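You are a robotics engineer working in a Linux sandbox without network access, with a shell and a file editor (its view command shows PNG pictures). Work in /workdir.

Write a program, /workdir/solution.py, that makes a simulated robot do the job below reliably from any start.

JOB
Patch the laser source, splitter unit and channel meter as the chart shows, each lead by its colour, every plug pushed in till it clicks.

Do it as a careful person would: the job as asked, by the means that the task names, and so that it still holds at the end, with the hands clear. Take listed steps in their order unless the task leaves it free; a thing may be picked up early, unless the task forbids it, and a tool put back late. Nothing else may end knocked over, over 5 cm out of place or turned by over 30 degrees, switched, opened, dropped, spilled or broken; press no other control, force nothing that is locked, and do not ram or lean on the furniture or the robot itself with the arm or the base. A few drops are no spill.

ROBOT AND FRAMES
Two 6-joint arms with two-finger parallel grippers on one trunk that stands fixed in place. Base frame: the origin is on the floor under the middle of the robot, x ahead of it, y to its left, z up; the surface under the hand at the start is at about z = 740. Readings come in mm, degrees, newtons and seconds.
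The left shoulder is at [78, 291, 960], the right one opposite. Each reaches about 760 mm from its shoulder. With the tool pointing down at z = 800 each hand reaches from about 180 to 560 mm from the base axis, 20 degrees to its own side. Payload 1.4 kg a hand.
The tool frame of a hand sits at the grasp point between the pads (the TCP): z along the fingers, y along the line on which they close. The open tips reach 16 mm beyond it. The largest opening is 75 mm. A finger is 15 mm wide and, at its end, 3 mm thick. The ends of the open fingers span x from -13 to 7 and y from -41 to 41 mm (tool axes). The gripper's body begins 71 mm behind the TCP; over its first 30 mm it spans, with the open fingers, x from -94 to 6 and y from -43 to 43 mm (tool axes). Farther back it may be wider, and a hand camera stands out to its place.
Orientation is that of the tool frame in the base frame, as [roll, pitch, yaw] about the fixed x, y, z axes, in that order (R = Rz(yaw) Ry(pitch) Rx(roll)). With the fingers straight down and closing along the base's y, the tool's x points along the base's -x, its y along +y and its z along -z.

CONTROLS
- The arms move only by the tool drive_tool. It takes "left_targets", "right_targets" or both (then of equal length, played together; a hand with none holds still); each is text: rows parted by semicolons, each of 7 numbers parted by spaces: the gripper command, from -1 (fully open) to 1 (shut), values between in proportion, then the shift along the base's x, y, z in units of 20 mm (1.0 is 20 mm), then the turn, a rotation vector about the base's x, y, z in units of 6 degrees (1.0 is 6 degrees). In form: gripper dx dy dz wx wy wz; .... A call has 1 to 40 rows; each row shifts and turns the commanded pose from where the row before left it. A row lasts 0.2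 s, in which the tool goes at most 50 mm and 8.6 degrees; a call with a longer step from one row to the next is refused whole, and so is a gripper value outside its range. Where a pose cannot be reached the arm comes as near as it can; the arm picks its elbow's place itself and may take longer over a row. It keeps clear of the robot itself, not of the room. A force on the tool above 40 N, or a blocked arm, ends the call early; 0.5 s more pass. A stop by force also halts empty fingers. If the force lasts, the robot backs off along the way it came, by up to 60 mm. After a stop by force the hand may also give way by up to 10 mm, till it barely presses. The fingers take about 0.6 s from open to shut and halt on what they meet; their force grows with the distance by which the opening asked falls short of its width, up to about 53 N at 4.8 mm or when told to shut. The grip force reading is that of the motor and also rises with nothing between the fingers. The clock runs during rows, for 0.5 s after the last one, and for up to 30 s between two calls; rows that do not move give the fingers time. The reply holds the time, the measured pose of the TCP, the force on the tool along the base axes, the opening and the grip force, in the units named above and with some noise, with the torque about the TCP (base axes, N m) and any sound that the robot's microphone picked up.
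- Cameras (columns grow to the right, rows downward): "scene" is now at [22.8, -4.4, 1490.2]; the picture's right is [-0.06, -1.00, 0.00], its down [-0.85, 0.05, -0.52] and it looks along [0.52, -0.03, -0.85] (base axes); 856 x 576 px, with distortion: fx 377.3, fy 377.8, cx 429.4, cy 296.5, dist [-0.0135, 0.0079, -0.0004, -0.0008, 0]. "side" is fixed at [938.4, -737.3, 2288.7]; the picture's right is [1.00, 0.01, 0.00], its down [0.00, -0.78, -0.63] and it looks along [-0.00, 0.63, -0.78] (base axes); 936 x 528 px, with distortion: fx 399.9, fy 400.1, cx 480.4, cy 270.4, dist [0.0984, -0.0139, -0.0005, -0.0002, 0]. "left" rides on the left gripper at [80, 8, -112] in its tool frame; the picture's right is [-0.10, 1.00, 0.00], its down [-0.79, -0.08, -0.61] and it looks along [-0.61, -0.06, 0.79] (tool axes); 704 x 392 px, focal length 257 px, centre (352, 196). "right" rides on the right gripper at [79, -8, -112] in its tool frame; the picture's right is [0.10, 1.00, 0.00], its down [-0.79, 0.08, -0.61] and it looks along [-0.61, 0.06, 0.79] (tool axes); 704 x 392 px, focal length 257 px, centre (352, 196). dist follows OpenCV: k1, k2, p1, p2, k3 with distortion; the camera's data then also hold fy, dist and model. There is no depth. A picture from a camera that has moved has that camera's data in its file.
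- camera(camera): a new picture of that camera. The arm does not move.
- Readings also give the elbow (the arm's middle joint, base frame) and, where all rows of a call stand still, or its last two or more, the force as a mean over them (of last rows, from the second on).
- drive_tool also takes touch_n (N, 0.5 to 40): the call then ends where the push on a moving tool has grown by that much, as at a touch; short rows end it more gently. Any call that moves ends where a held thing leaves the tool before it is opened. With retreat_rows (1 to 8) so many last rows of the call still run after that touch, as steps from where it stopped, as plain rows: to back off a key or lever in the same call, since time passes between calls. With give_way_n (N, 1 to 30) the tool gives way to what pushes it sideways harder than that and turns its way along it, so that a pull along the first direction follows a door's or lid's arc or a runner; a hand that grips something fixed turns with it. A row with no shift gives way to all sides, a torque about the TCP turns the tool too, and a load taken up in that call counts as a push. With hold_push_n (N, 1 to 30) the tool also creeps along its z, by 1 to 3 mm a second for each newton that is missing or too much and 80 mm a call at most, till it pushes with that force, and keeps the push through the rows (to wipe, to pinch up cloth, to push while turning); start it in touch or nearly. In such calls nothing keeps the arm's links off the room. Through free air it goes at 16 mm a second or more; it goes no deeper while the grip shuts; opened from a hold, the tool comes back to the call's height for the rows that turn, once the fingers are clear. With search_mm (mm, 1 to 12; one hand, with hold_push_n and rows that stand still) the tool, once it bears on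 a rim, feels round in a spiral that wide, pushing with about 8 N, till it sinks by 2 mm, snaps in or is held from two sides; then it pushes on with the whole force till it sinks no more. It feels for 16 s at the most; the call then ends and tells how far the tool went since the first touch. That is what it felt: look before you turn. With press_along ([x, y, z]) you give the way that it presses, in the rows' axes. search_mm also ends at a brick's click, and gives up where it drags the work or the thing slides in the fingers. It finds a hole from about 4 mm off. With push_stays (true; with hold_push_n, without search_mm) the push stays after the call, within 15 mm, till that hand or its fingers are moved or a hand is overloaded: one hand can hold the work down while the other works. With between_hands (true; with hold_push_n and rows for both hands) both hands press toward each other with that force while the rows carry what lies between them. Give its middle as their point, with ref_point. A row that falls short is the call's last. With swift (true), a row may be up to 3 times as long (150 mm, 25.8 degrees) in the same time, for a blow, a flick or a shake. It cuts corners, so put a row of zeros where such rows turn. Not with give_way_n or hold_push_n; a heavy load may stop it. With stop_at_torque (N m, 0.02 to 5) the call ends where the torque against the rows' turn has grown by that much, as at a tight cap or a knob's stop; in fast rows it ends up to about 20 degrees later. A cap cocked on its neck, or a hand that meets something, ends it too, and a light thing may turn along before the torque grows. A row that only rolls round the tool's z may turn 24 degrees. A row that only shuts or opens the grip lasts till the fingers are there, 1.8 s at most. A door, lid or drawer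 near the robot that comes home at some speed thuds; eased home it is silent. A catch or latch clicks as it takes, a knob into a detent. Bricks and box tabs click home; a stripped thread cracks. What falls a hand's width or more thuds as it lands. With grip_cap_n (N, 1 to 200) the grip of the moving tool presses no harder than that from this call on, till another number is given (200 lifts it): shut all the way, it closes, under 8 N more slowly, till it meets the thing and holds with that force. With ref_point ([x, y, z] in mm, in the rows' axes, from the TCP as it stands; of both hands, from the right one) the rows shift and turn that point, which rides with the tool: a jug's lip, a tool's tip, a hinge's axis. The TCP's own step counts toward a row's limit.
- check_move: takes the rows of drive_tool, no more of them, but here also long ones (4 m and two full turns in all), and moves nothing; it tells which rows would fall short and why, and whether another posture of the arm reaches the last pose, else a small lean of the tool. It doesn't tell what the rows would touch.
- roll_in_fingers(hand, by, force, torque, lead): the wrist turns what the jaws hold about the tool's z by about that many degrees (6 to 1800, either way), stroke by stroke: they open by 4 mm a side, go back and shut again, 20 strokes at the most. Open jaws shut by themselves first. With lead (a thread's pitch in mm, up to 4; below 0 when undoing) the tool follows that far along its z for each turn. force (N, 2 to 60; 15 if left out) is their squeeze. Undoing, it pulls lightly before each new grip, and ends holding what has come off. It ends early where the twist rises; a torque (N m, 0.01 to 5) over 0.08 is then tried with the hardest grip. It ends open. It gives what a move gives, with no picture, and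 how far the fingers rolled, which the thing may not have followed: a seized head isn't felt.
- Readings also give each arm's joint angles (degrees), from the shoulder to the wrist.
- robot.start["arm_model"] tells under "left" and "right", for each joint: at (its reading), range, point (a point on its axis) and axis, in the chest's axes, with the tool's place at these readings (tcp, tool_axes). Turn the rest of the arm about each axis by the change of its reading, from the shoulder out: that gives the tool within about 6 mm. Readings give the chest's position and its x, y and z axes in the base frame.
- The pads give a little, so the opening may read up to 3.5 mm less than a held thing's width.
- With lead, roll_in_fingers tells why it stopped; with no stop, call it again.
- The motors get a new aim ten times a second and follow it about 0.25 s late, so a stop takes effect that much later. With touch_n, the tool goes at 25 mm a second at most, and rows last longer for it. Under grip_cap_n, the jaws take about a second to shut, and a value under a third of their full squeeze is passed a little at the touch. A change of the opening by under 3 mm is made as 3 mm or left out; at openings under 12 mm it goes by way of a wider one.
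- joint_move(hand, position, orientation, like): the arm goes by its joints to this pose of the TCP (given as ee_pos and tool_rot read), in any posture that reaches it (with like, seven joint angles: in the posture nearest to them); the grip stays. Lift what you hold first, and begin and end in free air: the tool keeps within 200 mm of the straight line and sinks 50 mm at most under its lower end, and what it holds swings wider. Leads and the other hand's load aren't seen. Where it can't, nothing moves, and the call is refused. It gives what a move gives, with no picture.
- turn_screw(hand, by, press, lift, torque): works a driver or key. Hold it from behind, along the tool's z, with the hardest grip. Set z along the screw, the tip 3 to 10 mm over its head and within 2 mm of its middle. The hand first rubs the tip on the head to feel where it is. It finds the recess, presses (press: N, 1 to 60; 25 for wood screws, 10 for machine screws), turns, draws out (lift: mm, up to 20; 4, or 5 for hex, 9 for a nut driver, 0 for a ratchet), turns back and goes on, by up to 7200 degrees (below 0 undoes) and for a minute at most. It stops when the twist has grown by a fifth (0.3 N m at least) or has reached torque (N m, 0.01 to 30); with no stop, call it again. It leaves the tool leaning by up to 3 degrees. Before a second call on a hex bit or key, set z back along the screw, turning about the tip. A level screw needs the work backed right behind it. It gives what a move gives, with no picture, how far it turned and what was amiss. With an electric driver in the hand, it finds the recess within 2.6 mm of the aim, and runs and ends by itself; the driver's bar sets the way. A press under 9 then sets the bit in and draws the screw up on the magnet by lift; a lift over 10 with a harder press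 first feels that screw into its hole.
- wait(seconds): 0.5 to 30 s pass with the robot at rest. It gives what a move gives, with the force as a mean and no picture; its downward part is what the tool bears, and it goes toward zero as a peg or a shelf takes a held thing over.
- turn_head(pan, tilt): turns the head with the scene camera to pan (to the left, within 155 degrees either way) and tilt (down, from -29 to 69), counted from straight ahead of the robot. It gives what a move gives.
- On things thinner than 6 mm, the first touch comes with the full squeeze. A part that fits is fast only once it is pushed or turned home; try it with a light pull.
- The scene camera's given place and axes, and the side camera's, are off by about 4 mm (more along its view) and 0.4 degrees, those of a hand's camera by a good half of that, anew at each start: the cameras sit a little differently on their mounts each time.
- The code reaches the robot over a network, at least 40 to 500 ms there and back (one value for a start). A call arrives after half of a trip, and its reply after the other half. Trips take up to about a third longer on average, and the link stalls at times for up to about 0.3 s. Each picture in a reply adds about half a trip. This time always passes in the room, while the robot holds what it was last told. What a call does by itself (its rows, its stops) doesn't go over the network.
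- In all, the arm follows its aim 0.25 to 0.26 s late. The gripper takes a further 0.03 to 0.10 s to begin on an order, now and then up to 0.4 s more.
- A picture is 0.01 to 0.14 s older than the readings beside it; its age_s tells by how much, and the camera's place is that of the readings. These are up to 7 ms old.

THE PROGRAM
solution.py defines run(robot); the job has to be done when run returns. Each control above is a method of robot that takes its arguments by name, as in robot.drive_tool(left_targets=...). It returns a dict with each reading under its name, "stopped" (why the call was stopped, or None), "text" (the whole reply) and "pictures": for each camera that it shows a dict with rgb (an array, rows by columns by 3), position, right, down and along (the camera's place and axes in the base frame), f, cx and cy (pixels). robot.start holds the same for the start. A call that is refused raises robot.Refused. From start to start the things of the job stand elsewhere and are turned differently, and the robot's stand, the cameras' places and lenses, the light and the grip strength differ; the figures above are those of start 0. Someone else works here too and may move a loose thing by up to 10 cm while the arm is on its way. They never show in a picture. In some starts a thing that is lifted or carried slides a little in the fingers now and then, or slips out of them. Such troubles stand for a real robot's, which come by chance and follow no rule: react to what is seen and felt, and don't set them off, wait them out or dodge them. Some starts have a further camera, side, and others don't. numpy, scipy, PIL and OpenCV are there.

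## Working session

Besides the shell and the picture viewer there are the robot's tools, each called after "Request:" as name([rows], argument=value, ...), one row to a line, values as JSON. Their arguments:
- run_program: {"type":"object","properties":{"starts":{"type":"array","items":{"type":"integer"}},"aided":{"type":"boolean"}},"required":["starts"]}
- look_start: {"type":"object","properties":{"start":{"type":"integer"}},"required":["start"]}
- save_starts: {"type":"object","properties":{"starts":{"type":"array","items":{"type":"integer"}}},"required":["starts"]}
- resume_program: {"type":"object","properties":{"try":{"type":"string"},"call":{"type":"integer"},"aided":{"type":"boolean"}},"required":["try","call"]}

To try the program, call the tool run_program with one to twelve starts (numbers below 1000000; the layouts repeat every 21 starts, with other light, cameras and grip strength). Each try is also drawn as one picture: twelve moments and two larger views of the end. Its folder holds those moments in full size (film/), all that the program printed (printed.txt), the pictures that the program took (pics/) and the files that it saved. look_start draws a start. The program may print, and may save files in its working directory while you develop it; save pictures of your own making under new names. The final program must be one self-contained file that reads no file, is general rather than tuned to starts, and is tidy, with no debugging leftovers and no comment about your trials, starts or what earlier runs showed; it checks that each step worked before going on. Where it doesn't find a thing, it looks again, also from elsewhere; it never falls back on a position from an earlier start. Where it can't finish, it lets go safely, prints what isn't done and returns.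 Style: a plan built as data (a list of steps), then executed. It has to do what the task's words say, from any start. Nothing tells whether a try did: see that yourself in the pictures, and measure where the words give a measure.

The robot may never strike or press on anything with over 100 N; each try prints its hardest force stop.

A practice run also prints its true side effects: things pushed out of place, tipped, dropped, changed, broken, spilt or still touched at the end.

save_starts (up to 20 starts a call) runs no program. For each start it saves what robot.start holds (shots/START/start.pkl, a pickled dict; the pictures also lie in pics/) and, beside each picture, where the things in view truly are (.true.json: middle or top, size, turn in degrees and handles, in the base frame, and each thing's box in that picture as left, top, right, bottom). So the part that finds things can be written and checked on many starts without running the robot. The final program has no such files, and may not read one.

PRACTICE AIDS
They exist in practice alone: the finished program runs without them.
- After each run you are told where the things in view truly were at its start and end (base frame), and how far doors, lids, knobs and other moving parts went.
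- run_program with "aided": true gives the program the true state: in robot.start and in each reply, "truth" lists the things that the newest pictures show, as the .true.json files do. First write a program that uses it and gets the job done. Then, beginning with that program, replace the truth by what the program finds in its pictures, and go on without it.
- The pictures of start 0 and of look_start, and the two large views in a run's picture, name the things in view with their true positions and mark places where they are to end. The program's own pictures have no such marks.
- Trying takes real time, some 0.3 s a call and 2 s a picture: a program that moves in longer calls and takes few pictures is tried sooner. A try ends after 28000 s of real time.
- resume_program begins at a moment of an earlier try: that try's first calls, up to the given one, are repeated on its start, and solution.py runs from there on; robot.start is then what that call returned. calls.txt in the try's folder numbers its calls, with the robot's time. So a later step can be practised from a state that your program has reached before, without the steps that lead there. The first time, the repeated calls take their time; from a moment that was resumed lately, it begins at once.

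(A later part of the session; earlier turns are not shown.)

```bash
cd /workdir && cat src/a_geometry.py src/c_hand.py
```

```text
"""Patch the laser source, splitter unit and channel meter as the chart shows.

All work is done in the panel frame: its origin lies on the bench under the mouth of
splitter port 2, x points into the units, y to the left and z up (mm). The arms' readings
are off by millimetres and degrees, so each arm first learns its own errors from pictures
of the ports, and goes on learning from every later picture of them.
"""
import copy
from collections import Counter, namedtuple
from contextlib import suppress
from functools import lru_cache
from itertools import product

import cv2
import numpy as np
from scipy.spatial.transform import Rotation

HANDS = ("left", "right")

# The units: the ports along their row, and where the faces lie.
PORTS = {"OUT": 160.0, "IN": 76.0, "1": 38.0, "2": 0.0, "3": -38.0, "4": -76.0,
         "A": -146.0, "B": -184.0, "C": -222.0, "D": -260.0}
PORT_Z = 41.5
MOUTH = (10.8, 9.4)
FRONT_X = 14.2
TOP_Z = 77.5
LABEL_Z = 62.0
EX, EY, EZ = np.eye(3)
PANEL_GUESS = np.array([500.0, 0.0, 740.0])
# Straight edges: a point, the way along, the way across, and whether it gets brighter across.
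EDGES = ([((FRONT_X, y, 73.45), EY, EZ, 1) for y in (57, 19, -19, -57, -165, -203, -241)]
         + [((FRONT_X, y, 6.9), EY, EZ, 1) for y in (76, 57, 19, -19, -57, -76)]
         + [((210.0, y, TOP_Z), EY, EX, 1) for y in (-140, -170, -200)])


class Trouble(Exception):
    """A step did not work; the message says what was seen or felt."""


class Hopeless(Trouble):
    """Trying the step again at once would change nothing."""


# ---------------------------------------------------------------- poses

def turn(axis, degrees):
    return Rotation.from_euler(axis, degrees, degrees=True).as_matrix()


def pose(position=(0, 0, 0), rotation=np.eye(3)):
    matrix = np.eye(4)
    matrix[:3, :3], matrix[:3, 3] = rotation, position
    return matrix


def poses(steps):
    """Poses from rows of a shift (mm) and a rotation vector (degrees)."""
    steps = np.asarray(steps, float)
    flat = steps.reshape(-1, 6)
    out = np.tile(np.eye(4), (len(flat), 1, 1))
    out[:, :3, :3] = Rotation.from_rotvec(flat[:, 3:], degrees=True).as_matrix()
    out[:, :3, 3] = flat[:, :3]
    return out.reshape(steps.shape[:-1] + (4, 4))


def gap(start, end):
    """The shift and the rotation vector from one pose to another, in the outer axes."""
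    rotation = end[..., :3, :3] @ np.swapaxes(start[..., :3, :3], -1, -2)
    vector = Rotation.from_matrix(rotation.reshape(-1, 3, 3)).as_rotvec(degrees=True)
    shift = end[..., :3, 3] - start[..., :3, 3]
    return np.concatenate([shift, vector.reshape(shift.shape)], -1)


def moved(start, step):
    """The pose after a shift and a turn about its own origin, in the outer axes."""
    out = poses(step)
    out[..., :3, 3] += start[:3, 3]
    out[..., :3, :3] = out[..., :3, :3] @ start[:3, :3]
    return out


def place(frame, points):
    return np.asarray(points, float) @ frame[:3, :3].T + frame[:3, 3]


def tool_axes(yaw, tilt):
    """Fingers down, then leant by tilt toward the heading yaw, with the camera behind them."""
    return turn("z", yaw) @ turn("y", -tilt) @ np.diag([-1.0, 1.0, -1.0])


def wrapped(degrees):
    return (degrees + 180.0) % 360.0 - 180.0


class Chain:
    """The joints of one arm as its readings have them."""
    JOINTS = [0, 1, 3, 4, 5, 6]
    MARGINS = np.array([[6, 6, 40, 6, 6, 6], [6] * 6])  # the readings are poor with a nearly straight elbow

    def __init__(self, start, hand):
        model = start["arm_model"][hand]
        chest = pose(start["chest position"], np.transpose(start["chest axes"]))
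        self.at = np.array(model["at"])[self.JOINTS]
        self.low, self.high = np.array(model["range"])[self.JOINTS].T
        self.points = place(chest, np.array(model["point"])[self.JOINTS])
        axes = np.array(model["axis"])[self.JOINTS] @ chest[:3, :3].T
        self.axes = axes / np.linalg.norm(axes, axis=1, keepdims=True)
        self.cross = np.array([np.cross(np.eye(3), axis) for axis in self.axes])
        rotation = Rotation.from_matrix(np.transpose(model["tool_axes"])).as_matrix()
        self.tool = chest @ pose(model["tcp"], rotation)

    def forward(self, joints):
        angle = np.radians(joints - self.at)[..., None, None]
        rotation = np.eye(3) + np.sin(angle) * self.cross + (1 - np.cos(angle)) * (self.cross @ self.cross)
        links = np.zeros(rotation.shape[:-2] + (4, 4))
        links[..., :3, :3], links[..., 3, 3] = rotation, 1.0
        links[..., :3, 3] = self.points - (rotation @ self.points[..., None])[..., 0]
        out = self.tool
        for joint in range(5, -1, -1):
            out = links[..., joint, :, :] @ out
        return out

    def jacobian(self, joints):
        """How the tool shifts and turns for a degree of each joint (6 x 6)."""
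        tools = self.forward(joints + np.vstack([np.zeros(6), 0.01 * np.eye(6)]))
        return gap(tools[0], tools[1:]).T / 0.01

    def inverse(self, target, guess, margins=MARGINS):
        """The joints, clear of their stops, that bring the tool nearest to the target, and by how much it misses."""
        joints, weight = np.array(guess, float), np.array([1, 1, 1, 3, 3, 3.0])
        low, high = self.low + margins[0], self.high - margins[1]
        for _ in range(25):
            miss = gap(self.forward(joints), target) * weight
            slope = self.jacobian(joints) * weight[:, None]
            pull = slope.T @ miss
            slope[:, ((joints <= low) & (pull < 0)) | ((joints >= high) & (pull > 0))] = 0
            step = np.linalg.solve(slope.T @ slope + 0.02 * np.eye(6), slope.T @ miss)
            if np.abs(step).max() < 0.001:
                break
            joints = np.clip(joints + step / max(1.0, np.abs(step).max() / 25), low, high)
        return joints, np.abs(miss).max()


# ---------------------------------------------------------------- pictures

class View:
    """A hand camera's picture with the camera's pose in the panel frame."""

    def __init__(self, picture, camera, joints=None):
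        self.rgb = np.asarray(picture["rgb"], np.float32)
        self.grey = cv2.cvtColor(self.rgb, cv2.COLOR_RGB2GRAY)
        self.focal = picture["f"]
        self.centre = np.array([picture["cx"], picture["cy"]]) - 0.5
        self.camera, self.joints = camera, joints
        self.tool = self.tints = self.hidden = None
        self.placed = False

    def without_pixels(self):
        bare = copy.copy(self)
        bare.rgb = bare.grey = bare.tints = bare.hidden = None
        return bare

    def project(self, points, camera=None):
        camera = self.camera if camera is None else camera
        local = (np.asarray(points, float) - camera[..., None, :3, 3]) @ camera[..., :3, :3]
        return local[..., :2] / np.maximum(local[..., 2:], 1.0) * self.focal + self.centre

    def pixel(self, point):
        return self.project([point])[0]

    def rays(self, pixels):
        flat = (np.asarray(pixels, float) - self.centre) / self.focal
        return np.concatenate([flat, np.ones_like(flat[..., :1])], -1) @ self.camera[:3, :3].T

    def at_height(self, pixels, height):
        rays = self.rays(pixels)
        return self.camera[:3, 3] + rays * (height - self.camera[2, 3]) / np.minimum(rays[..., 2:], -1e-3)

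    def holds(self, pixels, margin=2):
        size = np.array(self.grey.shape[::-1])
        return np.all((pixels >= margin) & (pixels <= size - 1 - margin), axis=-1)

    def shows(self, pixels):
        """Which of these pixels lie in the picture and are not hidden by the hand itself."""
        held = self.holds(pixels)
        columns, rows = np.moveaxis(np.round(pixels).astype(int) * held[..., None], -1, 0)
        return held & ~self.hidden[rows, columns]

    def sample(self, image, pixels):
        pixels = pixels.astype(np.float32)
        return cv2.remap(image, pixels[..., 0], pixels[..., 1], cv2.INTER_CUBIC)

    def flatten(self, image, middle, right, down, size, step):
        """A flat piece of the world as seen straight on, and the pixels that it came from."""
        columns, rows = ((np.arange(n) - (n - 1) / 2) * step for n in size)
        points = np.asarray(middle, float) + columns[None, :, None] * right + rows[:, None, None] * down
        pixels = self.project(points)
        return self.sample(image, pixels), pixels


def picture_pose(picture):
    axes = np.transpose([picture[name] for name in ("right", "down", "along")])
    return pose(picture["position"], Rotation.from_matrix(axes).as_matrix())


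def vertex(before, peak, after):
    """Where the top of a parabola through three neighbouring values lies."""
    return 0.5 * (before - after) / min(before - 2 * peak + after, -1e-9)


def port_point(name):
    return np.array([0.0, PORTS[name], PORT_Z])


# ---------------------------------------------------------------- a hand

FINGERTIP = np.array([4.6, 39.4, 15.0])
OPEN = 75.0
SHUT = 0.0
STIFFNESS = np.radians([80.0, 80.0, 80.0, 10.0, 10.0, 10.0])  # N m for a degree of each joint
UNITS = ([[(FRONT_X, -285, -50), (212, 200, TOP_Z)]]
         + [[(0, y - 9, PORT_Z - 8), (20, y + 9, PORT_Z + 8)] for y in PORTS.values()])
# The front edge of the plate that carries the arms (x, lowest z, highest z; base frame), and the hand as balls.
PLATE = (155.0, 795.0, 860.0)
HAND_BALLS = np.array([(0, 0, -10, 35), (86, 0, -120, 30), (40, 0, -124, 20), (0, 0, -124, 20), (-90, 35, -70, 20),
                       (-90, -35, -70, 20), (-45, 0, -100, 42), (-45, 0, -170, 45), (-45, 0, -240, 50)], float)


def corners(xs, ys, zs):
    return np.array([(x, y, z) for x in xs for y in ys for z in zs], float)


def finger_parts(gape):
    """The two fingers and the rack that carries them, as convex parts in the tool frame."""
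    finger = np.vstack([corners((-11, 6), (gape / 2, gape / 2 + 3), (16,)),
                        corners((-42, 6), (gape / 2, gape / 2 + 27), (-55,))])
    return [finger, finger * [1, -1, 1], corners((-100, 6), (-45, 45), (-55, -82))]


@lru_cache(maxsize=None)
def hand_points(gape):
    """Points all over the hand, its wrist and its camera, in the tool frame."""
    parts = finger_parts(gape) + [corners((-74, -16), (-29, 29), (-82, -200)),
                                  corners((-85, -5), (-40, 40), (-200, -260)),
                                  corners((-16, 72), (-12, 12), (-119, -128)),
                                  corners((72, 100), (-30, 30), (-105, -135))]
    shares = np.array(list(product(np.linspace(0, 1, 13), repeat=3)))
    shares = shares[((shares == 0) | (shares == 1)).any(1)]
    weights = np.array([np.prod(np.where(corner, shares, 1 - shares), axis=1) for corner in product((0, 1), repeat=3)])
    return np.vstack([weights.T @ part for part in parts])


def up_the_pads(tool):
    """The steepest way along the pads' faces, scaled to gain a millimetre of height."""
    way = EZ - tool[2, 1] * tool[:3, 1]
    return way / way[2]


def fingertip_pixel(view, light, point):
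    """Where the dark tip of a finger ends in a picture with a pale ground."""
    column, row = np.round(view.pixel(point)).astype(int)
    window = light[row - 14:row + 20, column - 16:column + 17]
    dark, pale = np.percentile(window[-6:], 20), np.median(window[:4])
    cover = np.clip((0.85 * pale + 0.15 * dark - window) / max(0.7 * (pale - dark), 1.0), 0, 1)
    count, parts = cv2.connectedComponents((cover > 0.5).astype(np.uint8))
    if count < 2 or pale < dark + 30 or not parts[-3:].any():
        return None
    finger = parts == 1 + np.argmax(np.bincount(parts[-3:].ravel())[1:])
    cover *= cv2.dilate(finger.astype(np.uint8), np.ones((3, 3)))
    rows = np.arange(len(cover))
    end = np.interp(10, np.cumsum(cover.sum(1)), rows + 0.5)
    widths = (np.clip(end - rows + 1.5, 0, 1)[:, None] * cover).sum(0)
    return np.array([column - 16 + widths @ np.arange(len(widths)) / widths.sum(), row - 14 + end])


class Link:
    """The robot, with its newest readings and the clicks heard so far."""

    def __init__(self, robot):
        self.robot = robot
        self.readings = dict(robot.start)
        self.clicks = 0

    def call(self, control, **arguments):
        try:
            reply = getattr(self.robot, control)(**arguments)
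        except self.robot.Refused as refusal:
            raise Trouble(f"{control} was refused ({refusal})") from refusal
        self.readings.update(reply)
        self.clicks += any(line.startswith("heard") and ("snap" in line or "click" in line)
                           for line in reply.get("text", "").splitlines())
        return reply


class Hand:
    """One arm with its gripper and camera. Poses are true ones, in the panel frame."""

    def __init__(self, link, name, panel):
        self.link, self.name, self.panel = link, name, panel
        self.side = 1 if name == "left" else -1
        self.chain = Chain(link.robot.start, name)
        self.mount = np.linalg.inv(self.read_pose()) @ picture_pose(link.robot.start["pictures"][name])
        self.calibration = Calibration(self.chain, self.mount, PANEL_GUESS)
        self.aim = self.joints()
        self.trim = np.eye(4)
        self.gape = OPEN
        self.white = None

    def read(self, what):
        return self.link.readings[f"{self.name}_{what}"]

    def read_pose(self):
        return pose(self.read("ee_pos"), turn("xyz", self.read("tool_rot")))

    def joints(self):
        return self.chain.inverse(self.read_pose(), np.array(self.read("joint angles"))[Chain.JOINTS], (0, 0))[0]

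    def tool(self):
        """The tool's pose by the readings, trimmed by the last picture taken near here."""
        return self.trim @ self.calibration.tool(self.joints())

    def look(self, loaded=False):
        """A new picture, placed by the panel's marks where it shows enough of them."""
        picture = self.link.call("camera", camera=self.name)["pictures"][self.name]
        joints = self.joints()
        camera, covariance = self.calibration.expect(joints)
        view = View(picture, camera, joints)
        sightings = self.panel.locate(view, covariance * (16 if loaded else 1)) if self.calibration.views else None
        view.placed = sightings is not None
        if view.placed and not loaded:
            self.calibration.learn(view, sightings)
            self.trim = view.camera @ np.linalg.inv(self.calibration.camera(joints)[0])
        elif not view.placed:
            view.camera = self.trim @ camera
        view.tool = view.camera @ np.linalg.inv(self.calibration.seat())
        if self.white is not None:
            view.tints = tints(view.rgb, self.white)
        parts = [place(view.tool, part) for part in finger_parts(self.read("opening"))]
        view.hidden = cv2.dilate(draw_parts(view, parts, view.grey.shape), np.ones((9, 9))) > 0
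        return view

    def solve(self, tool):
        """The joints' readings for a true pose, or None if it is out of reach."""
        way = tool[:3, 3] - self.calibration.shoulder_place()
        swing = -self.side * np.degrees(np.arctan2(way[1], way[0]))
        roll = wrapped(swing + self.side * np.degrees(np.arctan2(-tool[0, 1], tool[1, 1])))
        guess = np.clip([swing, 30, 100, 45, 90, roll], self.chain.low, self.chain.high)
        joints, miss = self.calibration.joints_for(tool, guess)
        x, _, z = place(self.chain.forward(joints), HAND_BALLS[:, :3]).T
        clear = np.hypot(np.maximum(x - PLATE[0], 0), z - np.clip(z, *PLATE[1:])) > HAND_BALLS[:, 3]
        return joints if miss < 1 and clear.all() else None

    def drive(self, route, speed=30.0, rest=0):
        """Command these joints one after another, at so many mm a row, then stand still for some rows."""
        track = [self.aim]
        for joints in route:
            tools = self.chain.forward(np.linspace(track[-1], joints, 7))
            shift, swing = np.linalg.norm(gap(tools[:-1], tools[1:]).reshape(6, 2, 3), axis=2).max(0)
            count = int(max(6 * shift / speed, 6 * swing / 7.0, np.abs(joints - track[-1]).max() / 8.0)) + 1
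            track += list(np.linspace(track[-1], joints, count + 1)[1:])
        track += track[-1:] * rest
        tools = self.chain.forward(np.array(track))
        steps = gap(tools[:-1], tools[1:]) / [20, 20, 20, 6, 6, 6]
        for first in range(0, len(steps), 40):
            rows = ";".join(" ".join(f"{value:.4f}" for value in (1 - 2 * self.gape / OPEN, *step))
                            for step in steps[first:first + 40])
            reply = self.link.call("drive_tool", **{f"{self.name}_targets": rows})
            self.aim = track[min(first + 40, len(steps))]
            short = [key for key in reply if "out of reach" in key]
            LOG('   drive', [reply[key] for key in short]) if short else None
            if reply["stopped"] or short:
                self.aim = self.joints()
                raise Trouble(f"the {self.name} arm stopped: {reply['stopped'] or short[0]}")

    def straight(self, start, end, speed):
        """Joints from start to end that keep the TCP on a straight line."""
        first, last = self.chain.forward(np.array([start, end]))[:, :3, 3]
        count = int(np.linalg.norm(last - first) / (0.9 * speed)) + 1
        route = np.linspace(start, end, count + 1)[1:]
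        spots = np.linspace(first, last, count + 1)[1:]
        return [self.chain.inverse(pose(spot, self.chain.forward(joints)[:3, :3]), joints)[0]
                for joints, spot in zip(route, spots)]

    def go(self, *tools, speed=35.0):
        """Along straight lines through these poses."""
        route = [self.aim]
        for tool in tools:
            joints = self.solve(tool)
            if joints is None:
                raise Trouble(f"the {self.name} hand cannot reach a pose on its way")
            route += self.straight(route[-1], joints, speed)
        self.trim = np.eye(4)
        self.drive(route[1:], speed)

    def rise(self, height, speed=25.0):
        """Up to this height, or as near to that as the arm gets. A leaning hand first slides out along its pads."""
        here, tool = self.tool(), self.chain.forward(self.aim)
        if here[2, 3] > height - 5:
            return
        slide = np.clip(min(height, 60) - here[2, 3], 0, 45) * up_the_pads(here)
        route = [self.aim]
        for shift in (slide, slide * [1, 1, 0] + (height - here[2, 3]) * EZ):
            route += self.straight(route[-1], self.chain.inverse(pose(shift) @ tool, route[-1])[0], speed)
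        try:
            self.drive(route[1:], speed)
        except Trouble:
            if self.tool()[2, 3] < min(height - 15, TOP_Z + 15) or self.gape == SHUT and self.read("opening") < 2:
                raise

    def joint_step(self, step):
        """The change of the joints that shifts and turns the tool by this small step."""
        return np.linalg.solve(self.calibration.jacobian(self.joints()), step)

    def nudge(self, step, speed=3.0):
        self.drive([self.aim + self.joint_step(step)], speed)

    def settle(self, tool, tolerance=1.0):
        """Work off what the joints' friction leaves between the tool and this pose."""
        for _ in range(4):
            step = gap(self.tool(), tool)
            if np.abs(step).max() < tolerance:
                break
            self.nudge(0.7 * step, speed=6.0)

    def lag(self):
        """How far the tool stands above the place that it was told."""
        return np.diff(self.chain.forward(np.array([self.aim, self.joints()]))[:, 2, 3])[0]

    def touch_down(self, distance):
        """Sink till something under the hand bears it lightly, which should be after this distance."""
        free = self.lag()
        for step in (distance + 3, 3, 3, 3, 3):
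            self.nudge([0, 0, -step, 0, 0, 0], speed=4.0)
            if self.lag() > free + 3:
                return
        raise Trouble(f"the {self.name} hand does not feel the bench")

    def bent(self, joints, force, point):
        """These joints, overdriven by as much as they give when the hand presses with this force at this point."""
        load = np.concatenate([np.degrees(force), np.cross(point - self.calibration.tool(joints)[:3, 3], force)])
        return joints + self.calibration.jacobian(joints).T @ load / 1000 / STIFFNESS

    def set_gape(self, gape):
        self.gape = gape
        self.drive([], rest=4)

    def release(self):
        if self.gape == SHUT:
            self.set_gape(self.read("opening") + 11)

    def back_off(self):
        """Let go, and draw back along the fingers."""
        self.release()
        self.nudge([*(-45 * self.tool()[:3, 2]), 0, 0, 0], speed=10.0)

    def park(self):
        """Up, then back to the arm's own side."""
        self.rise(150)
        home = pose((230, self.side * 390, 990), tool_axes(0, 0))
        joints = self.chain.inverse(home, [-25, 0, 100, 80, 90, -25])[0]
        if np.abs(joints - self.aim).max() > 2:
            self.trim = np.eye(4)
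            self.drive(self.straight(self.aim, joints, 40.0), 40.0)

    def pose_to_see(self, camera, target, row=90):
        """The tool's pose that puts the camera here and the target on this row of its picture."""
        way = np.subtract(target, camera)
        seat = self.calibration.seat()
        ray = seat[:3, :3] @ [0, (row - 196) / 257, 1]
        tilt = np.degrees(np.arctan2(np.hypot(*way[:2]), -way[2]) - np.arctan2(-ray[0], ray[2]))
        axes = tool_axes(np.degrees(np.arctan2(way[1], way[0])), tilt)
        return pose(camera - axes @ seat[:3, 3], axes)
```

```bash
cd /workdir && cat src/f_work.py src/e_grip.py
```

```text
# ---------------------------------------------------------------- taking, laying down and plugging in

RIM_X = -1.6
SEATED_X = 8.75
HELD_SPREADS = (0.2, 0.5, 3, 1, 8, 1)
IN_PORT_SPREADS = (6, 0.7, 0.7, 1, 1.5, 1.5)
LOOSE_GAPE = 22.0
TAKING_TILT = 30
FLAT_WIDTHS = (9.6, 10.8)  # as the opening reads across a plug's wide way


def find_near(bench, hand, colour, plug):
    """Look down, and give the pose of the plug that was seen here, or None if it has been moved away."""
    view = hand.look()
    others = [other for other in bench.loose(colour) if apart(other, plug) > 30]
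    found = [seen for seen in bench.update(view)[colour] if all(apart(seen, other) > 25 for other in others)]
    found.sort(key=lambda seen: apart(seen, plug))
    if found and apart(found[0], plug) < 30:
        return found[0]
    fitted, share = fit_plug(view, colour, plug, LYING_SPREADS, (10, 6, 3, 2))
    LOG('  find_near', [round(apart(f, plug)) for f in found], share, apart(fitted, plug))
    bench.forget(colour, plug)
    if share > 0.45 or found:
        plug = fitted if share > 0.45 else found[0]
        bench.forget(colour, plug)
        bench.sighted[colour].insert(0, plug)
        return plug
    return None


def straddle(hand, colour, plug, grip):
    """Set the open fingers on the bench on both sides of the plug.

    Give the plug's pose, the tool's, and how high the fingers stand: one of them may be on a lead.
    """
    hand.gape = grip_gape(grip)
    hand.go(raised(grip_pose(plug, grip), 55))
    hand.go(raised(grip_pose(plug, grip), 28), speed=20.0)
    plug, share = fit_lying(hand.look(), colour, plug, (2.5, 5, 1, 3, 3, 8), (14, 8, 3, 2))
    LOG('  low', share, plug[:3, 3])
    if share < 0.4:
        raise Trouble(f"the {colour} plug is not under the fingers")
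    for _ in range(3):
        for height in (13, 5) if grip.lean else (13,):
            hand.settle(raised(grip_pose(plug, grip), height), 1.2)
        hand.touch_down(height)
        view = hand.look()
        plug, share = fit_lying(view, colour, plug, (1.3, 4, 0.8, 2, 2, 6), (8, 4, 2, 2))
        miss = grip_frame(plug, grip)[:3, :3].T @ gap(grip_pose(plug, grip), view.tool)[:3]
        LOG('  touch', 'share', share, 'miss', miss, plug[:3, 3], view.placed, TRUTH(colour, plug))
        if share < 0.4 or miss[2] > (3 if grip.along == BOOT else 6):
            break
        if -3.5 < miss[0] < 2.5 and abs(miss[1]) < 4.5:
            return plug, view.tool, miss[2]
        hand.nudge([*(25 * up_the_pads(view.tool)), 0, 0, 0], speed=10.0)
    raise Trouble(f"the fingers do not come down beside the {colour} plug")


def square_up(hand, colour, plug, tool, grip):
    """Let the pads turn a plug that lies askew between them, open again, and give its pose and the tool's."""
    hand.set_gape(SHUT)
    hand.set_gape(grip_gape(grip))
    view = hand.look()
    turned = view.tool @ held_pose(plug, tool, grip)
    plug, share = fit_plug(view, colour, turned, (3, 3, 0.3, 2, 2, 10), (12, 8, 4, 2, 2))
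    LOG('  squared', share, gap(turned, plug), TRUTH(colour, plug))
    if share < 0.4:
        raise Trouble(f"the {colour} plug has left the fingers")
    return plug, view.tool


def shut_on(hand, colour, least, most):
    hand.set_gape(SHUT)
    width = hand.read("opening")
    LOG('  opening', width)
    if not least < width < most:
        raise Trouble(f"the grip on the {colour} plug is {width:.1f} mm wide")
    return width


class Hold:
    """A plug in the fingers: its pose in the tool frame, how it first showed there, and the lean for laying it down."""

    def __init__(self, hand, colour, held, lean=0.0):
        self.hand, self.colour, self.pose, self.lean = hand, colour, held, lean
        self.first_sight = None
        self.clicks_before = hand.link.clicks

    def clicked(self):
        return self.hand.link.clicks > self.clicks_before

    def resting(self, plug):
        """The tool's pose that lays the plug down here."""
        tool = plug @ pose(rotation=turn("x", self.lean)) @ np.linalg.inv(self.pose)
        return pose(max(-fingertip_height(tool, 6), 0) * EZ) @ tool

    def check(self):
        """Look at the plug, and follow it if it has slid a little since the first look."""
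        view = self.hand.look()
        plug, share = fit_plug(view, self.colour, view.tool @ self.pose, HELD_SPREADS, (10, 6, 3, 2))
        sight = gap(np.eye(4), np.linalg.inv(view.tool @ self.pose) @ plug)
        LOG('  hold', round(share, 2), sight[[1, 2, 4]], self.hand.read("opening"), TRUTH(self.colour, view.tool @ self.pose))
        self.first_sight = np.clip(sight, -1, 1) if self.first_sight is None else self.first_sight
        rise, pitch = (sight - self.first_sight)[[2, 4]]
        if self.hand.read("opening") < 2 or share < 0.3 or abs(rise) > 5 or abs(pitch) > 14:
            raise Trouble(f"the {self.colour} plug has slipped in the fingers")
        if abs(rise) > 1.3:
            self.pose = self.pose @ pose(rise * EZ, turn("y", pitch if abs(pitch) > 5 else 0))

    def slide(self, distance):
        """Move the pose along the camera's line of sight, which a picture tells only roughly."""
        sight = self.pose[:3, 3] - self.hand.calibration.seat()[:3, 3]
        self.pose = pose(sight / (sight @ self.pose[:3, 0]) * distance) @ self.pose

    def nose(self, port):
        """Where the nose stands from the port's mouth, by the readings."""
        return (self.hand.tool() @ self.pose)[:3, 3] - port_point(port)

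    def nose_seen(self, port):
        """The same by a picture, which holds under load too."""
        view = self.hand.look(loaded=True)
        if not view.placed:
            raise Trouble(f"the marks round port {port} do not show")
        return (view.tool @ self.pose)[:3, 3] - port_point(port)


def lay_down(hold, plug, height):
    """Carry the plug at this height to its place, and let go of it on the bench."""
    hand, tool = hold.hand, hold.resting(plug)
    hand.go(pose(height * EZ) @ tool, speed=20.0)
    hand.go(pose(12 * EZ) @ tool, speed=15.0)
    hand.settle(pose(12 * EZ) @ tool, 3.0)
    hand.touch_down(12)
    hand.nudge([0, 0, 3, 0, 0, 0])
    LOG('  laid', TRUTH(hold.colour, plug))
    hand.release()


def offer(hold, taker, y):
    """Hold the plug out near this y for the other hand; give the pose that it is to have in that one."""
    giver = hold.hand
    held = port_hold(TAKING_TILT, (np.linalg.inv(hold.pose) @ [*PAD, 1])[0] - 20.5)
    for aside, x, lean in product((0, -40, 40, -80, 80, -130, 130, -180, 180), (-70, -100, -130), (45, 35, 55)):
        giving, taking = (pose((x, y + aside, 105), turn("x", giver.side * angle)) for angle in (-lean, 90 - lean))
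        ways = [(hand, plug @ pose(height * EZ) @ np.linalg.inv(seat)) for height in (-10, 80)
                for hand, plug, seat in ((giver, giving, hold.pose), (taker, taking, held))]
        if all(hand.solve(tool) is not None for hand, tool in ways):
            giver.go(giving @ np.linalg.inv(hold.pose), speed=20.0)
            LOG('  offer', x, y + aside, lean)
            return held
    raise Trouble("the hands find no place to meet")


def take_over(hold, taker, held):
    """Grip the offered plug behind the giver's fingers and square to them."""
    giver = hold.hand
    quarter = hold.pose @ pose(rotation=turn("x", giver.side * 90))
    plug = giver.look().tool @ quarter

    def tool_at(back, height):
        return plug @ pose((-back, 0, height)) @ np.linalg.inv(held)

    taker.gape = LOOSE_GAPE
    taker.go(tool_at(8, 80))
    taker.go(tool_at(8, 25), speed=15.0)
    for back, height in ((6, 12), (5, 0), (0, 0)):
        v = taker.look()
        taker.settle(tool_at(back, height), 1.2)
        LOG('  taking', v.placed, plug[:3, :3].T @ gap(tool_at(back, height), taker.tool())[:3], TRUTH(hold.colour, plug))
    shut_on(taker, hold.colour, *FLAT_WIDTHS)
    plug = np.linalg.inv(taker.look(loaded=True).tool) @ giver.look(loaded=True).tool @ quarter
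    LOG('  taken', gap(held, plug))
    return Hold(taker, hold.colour, pose(plug[:3, 3] * [1, 0, 1], held[:3, :3]))


def approach(hold, port, height):
    """Creep up to the port till the nose is just within its mouth, or on its rim."""
    hand = hold.hand

    def step_to(x):
        hand.nudge(gap(hand.tool(), at_port(port, hold.pose, x, height)) * [1, 0.5, 0.5, 0.5, 0.5, 0.5])

    step_to(-8.5)
    for x in (-6, -4.5, -4, -4):
        step_to(x)
        hand.look()
        if x > -5 and np.abs(hold.nose(port) - height * EZ)[1:].max() < 0.8:
            break
    LOG('   near', hold.nose(port))
    for x in (-2.7, -1.3, 0):
        step_to(x)


def enter(hold, port):
    """Bring the nose into the port's mouth: there it yields to a growing push, which on the rim it does not."""
    hand, heights = hold.hand, [0.2, 0.2, 1.9, -1.5, 0.2]
    for _ in range(7):
        hand.settle(at_port(port, hold.pose, -12), 1.5)
        hold.check()
        approach(hold, port, heights[0])
        base, noses = hand.aim, []
        for force in (3.0, 8.5):
            hand.drive([hand.bent(base, force * EX, port_point(port))], speed=6.0)
            noses.append(hold.nose_seen(port))
        first, second = noses
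        LOG('  enter', heights[0], first, second, TRUTH(hold.colour, pose(port_point(port))))
        hand.drive([base], speed=10.0)
        in_line = np.abs(second - first)[1:].max() < 1.5 and np.abs(second[1:]).max() < 5
        if in_line and second[0] > max(first[0] + 0.6, -1):
            return
        hand.go(at_port(port, hold.pose, -14), speed=5.0)
        if in_line and hold.nose(port)[0] > max(second[0] - 3, -5):
            LOG('  stuck', hold.nose(port))
            return
        if abs(second[0] - RIM_X) > 1 and (in_line or second[0] < RIM_X):
            hold.slide(np.clip(RIM_X - second[0], -6, 6))
        elif np.abs(first - heights[0] * EZ)[1:].max() < 1.1:
            heights.pop(0)
        if not heights:
            break
    raise Trouble(f"the {hold.colour} plug does not find the mouth of port {port}")


def press_home(hold, port, forces):
    """Push in ever firmer strokes till the latch clicks, then once more; tell whether it clicked."""
    hand = hold.hand
    base = hand.solve(at_port(port, hold.pose, SEATED_X + 1))
    if base is None:
        return False

    def stroke(force):
        try:
            hand.drive([hand.bent(base, force * EX, port_point(port)), base], speed=18.0)
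        except Trouble as trouble:
            LOG('   ', str(trouble)[:150])
        LOG('  stroke', force, hold.nose(port), int(hold.clicked()), TRUTH(hold.colour, pose(port_point(port))))

    for force in forces:
        stroke(force)
        if hold.clicked():
            stroke(force + 4)
            return True
        if hand.read("opening") < 2 or hold.nose(port)[0] > SEATED_X + 6:
            break
    return False


def depth_in_port(view, colour, port):
    """How deep a plug of this colour sits in the port, or None if none shows there."""
    fits = [fit_plug(view, colour, pose(port_point(port) + x * EX), IN_PORT_SPREADS, (4, 3, 2), front=-14)
            for x in (SEATED_X, 3)]
    plug, share = max(fits, key=lambda fit: fit[1])
    LOG('  depth', port, round(share, 2), plug[:3, 3] - port_point(port), view.placed, TRUTH(colour, pose(port_point(port))))
    return plug[0, 3] if share > 0.55 else None


def mouth_shows(view, port):
    point = port_point(port)
    blur = 0.2 + 0.8 * np.linalg.norm(point - view.camera[:3, 3]) / view.focal
    return match_patch(view, point, mouth_template(PATCH_STEP, blur), 3, 0.8) is not None


def take_in_port(hand, colour, port, depth, tilt):
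    """Grip a plug that sits in a port."""
    held = port_hold(tilt)
    hand.gape = LOOSE_GAPE
    hand.go(at_port(port, held, depth - 10, 50))
    hand.go(at_port(port, held, depth - 3, 18), speed=15.0)
    for x, height in ((depth - 2, 0), (depth, 0)):
        hand.look()
        hand.settle(at_port(port, held, x, height), 1.2)
    plug = np.linalg.inv(hand.look().tool) @ pose(port_point(port) + depth * EX)
    LOG('  regrip', gap(held, plug))
    shut_on(hand, colour, 8.5, 11.8)
    held[[0, 2], 3] = plug[[0, 2], 3]
    return Hold(hand, colour, held)


# ---------------------------------------------------------------- ways to take a plug

# The hand's tilt along the plug, its turn off the plug's heading (the pads turn the plug as they shut),
# its lean to the side, and the place along the plug.
Grip = namedtuple("Grip", "tilt skew lean along")
FRONT, BODY, BOOT = -9.0, -22.5, -41.0
PAD = np.array([-2.0, 0.0, 8.0])
PLUGGING_GRIPS = [Grip(tilt, skew, 0, BODY) for tilt, skew in product((35, 30, 40, 25), (0, -12, 12, -24, 24))]
MOVING_GRIPS = ([Grip(tilt, skew, 0, along) for tilt, skew, along
                 in product((20, 5), (0, -20, 20, 180, 160, -160), (BODY, -14, BOOT))]
                + [Grip(3, skew, lean, along) for skew, lean, along
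                   in product((0, 180), (-10, 10, -17, 17), (BODY, -14, BOOT))]
                + [Grip(3, skew, lean, BOOT) for skew, lean in product((0, 180), (-24, 24, -31, 31))])
# A plug on its narrow side is taken by its front, which leaves room for the other hand behind.
GIVING_GRIPS = [Grip(3, skew, 0, FRONT) for skew in (0, -12, 12)]
TRAVEL_Z = 130.0
HOVER_Z = 105.0
CARRY_Z = 100.0
LEAD_LENGTH = 400.0
LEAD_SPAN = 385.0  # seen from above, with one end in a port
TOW_Z = 150.0
TOW_SPAN = 360.0


def grip_gape(grip):
    return round((15 if grip.along == BOOT else 20) - abs(grip.lean) / 8 + 18 * abs(np.sin(np.radians(grip.skew))))


def grip_frame(plug, grip):
    """The frame on the plug's axis, midway between the pads."""
    middle = place(plug, [grip.along, 0, 0]) * [1, 1, 0] + LYING_Z * EZ
    return pose(middle, turn("z", heading(plug) + grip.skew) @ turn("x", grip.lean))


def fingertip_height(tool, gape):
    return place(tool, np.vstack(finger_parts(gape)[:2]))[:, 2].min()


def grip_pose(plug, grip):
    """The tool's pose with the open fingers on the bench on both sides of the plug."""
    frame, axes = grip_frame(plug, grip), tool_axes(0, grip.tilt)
    tool = frame @ pose(-axes @ PAD * EX, axes)
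    tool[:3, 3] -= frame[:3, 2] * fingertip_height(tool, grip_gape(grip)) / frame[2, 2]
    return tool


def hover_pose(hand, plug, grip):
    """A pose over the plug, turned as for this grip, from which the camera looks down on it and under the ports."""
    x, y, _ = place(plug, PLUG_MIDDLE)
    frame = pose((min(x, -35) if UNITS[0][0][1] < y < UNITS[0][1][1] else x, y, 0), turn("z", heading(plug) + grip.skew))
    for height, tilt in product((HOVER_Z, HOVER_Z - 10), (8, 20, grip.tilt)):
        tool = frame @ pose((-1.5 * (tilt - 8), 0, height), tool_axes(0, tilt))
        if hand.solve(tool) is not None:
            return tool
    return None


def raised(tool, height):
    """A pose on the way down to this one: the way runs along the pads, and straight down at its end."""
    return pose(min(height, 5) * EZ + max(height - 5, 0) * up_the_pads(tool)) @ tool


def held_pose(plug, tool, grip):
    """Where the plug will lie in the tool frame once the pads have turned it."""
    lying = np.linalg.inv(tool) @ plug
    ahead = tool[:3, :3].T @ turn("z", heading(plug)) @ EX * [1, 0, 1]
    ahead, side = ahead / np.linalg.norm(ahead), np.sign(lying[1, 1]) * EY
    middle = place(lying, [grip.along, 0, 0]) * [1, 0, 1]
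    return pose(middle, np.transpose([ahead, side, np.cross(ahead, side)])) @ pose(-grip.along * EX)


def plain_hold(tilt):
    """The plug in the tool frame after a square grip at this tilt."""
    plug, grip = pose(LYING_Z * EZ), Grip(tilt, 0, 0, BODY)
    return held_pose(plug, grip_pose(plug, grip), grip)


def port_hold(tilt, along=BODY):
    """The plug in the tool frame after a grip off the bench, with the pads' middle on its axis."""
    axes = tool_axes(0, tilt)
    return np.linalg.inv(pose(along * EX - axes @ PAD, axes))


def at_port(port, held, x, height=0.0):
    """The tool's pose with the held plug in line with a port and its nose at x."""
    return pose(port_point(port) + [x, 0, height]) @ np.linalg.inv(held)


def reaches_port(hand, port, held):
    """Whether the hand can bring the held plug to the port, with some bend left in the elbow to push."""
    return all(hand.solve(at_port(port, held, *spot)) is not None for spot in ((16, 0), (-14, 0), (-14, 45)))


def reaches_down(hand, tool):
    return all(hand.solve(raised(tool, height)) is not None for height in (-8, 55))


def has_room(bench, tool, gape, margin):
    """Whether the hand gets down to this pose clear of the units and the plugs in them."""
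    for height in (0, 5, 17, 30, 43, 55):
        points = place(raised(tool, height), hand_points(gape))
        near = (points[:, 0] > -52 - margin) & (points[:, 2] < TOP_Z + margin)
        if inside(points[near], bench.boxes(), margin).any():
            return False
    return True


def wall_bound(bench, plug, margin):
    """Whether the plug lies so near the units that no upright hand has room to take it."""
    grips = [Grip(tilt, skew, 0, BODY) for tilt, skew in ((30, 0), (5, 0), (35, -24), (35, 24))]
    return not any(has_room(bench, grip_pose(plug, grip), grip_gape(grip), margin) for grip in grips)


def dragged(plug, end, span=LEAD_SPAN):
    """Where a loose plug comes to lie when its lead's other end is carried to this point."""
    boot = place(plug, BOOT_END)
    way = (boot - end) * [1, 1, 0]
    excess = np.linalg.norm(way) - span
    if excess <= 0:
        return plug
    swing = wrapped(np.degrees(np.arctan2(way[1], way[0])) - heading(plug)) * (1 - np.exp(-excess / 50))
    return pose(boot - way * excess / np.linalg.norm(way), turn("z", heading(plug) + swing)) @ pose(-BOOT_END)


def likeness(grip, failed):
    """What it costs a grip to be like one that has failed."""
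    return 4.5 * max(1 - abs(grip.along - failed.along) / 15, 0) + 2 * (grip.skew == failed.skew) + (grip == failed)


def grip_cost(bench, colour, plug, grip, margin):
    """How awkward a grip is, mostly for other leads under the fingers; endless if the hand has no room."""
    gape = grip_gape(grip)
    if not has_room(bench, grip_pose(plug, grip), gape, margin):
        return np.inf
    # A lead that hangs above the plug shows, and so is mapped, farther ahead than it is.
    under = corners(np.arange(-11, 26), np.arange(-gape / 2 - 4, gape / 2 + 4.1), (0,))
    foreign = bench.foreign_at(colour, place(grip_frame(plug, grip), under)) @ np.where(under[:, 0] < 12, 1, 0.3)
    skew = abs(np.sin(np.radians(grip.skew)))
    unusual = abs(grip.lean) / 10 + abs(grip.tilt - 34) / 15 + (grip.along != BODY) + (grip.along == BOOT)
    return foreign / 10 + 5 * skew + unusual
```

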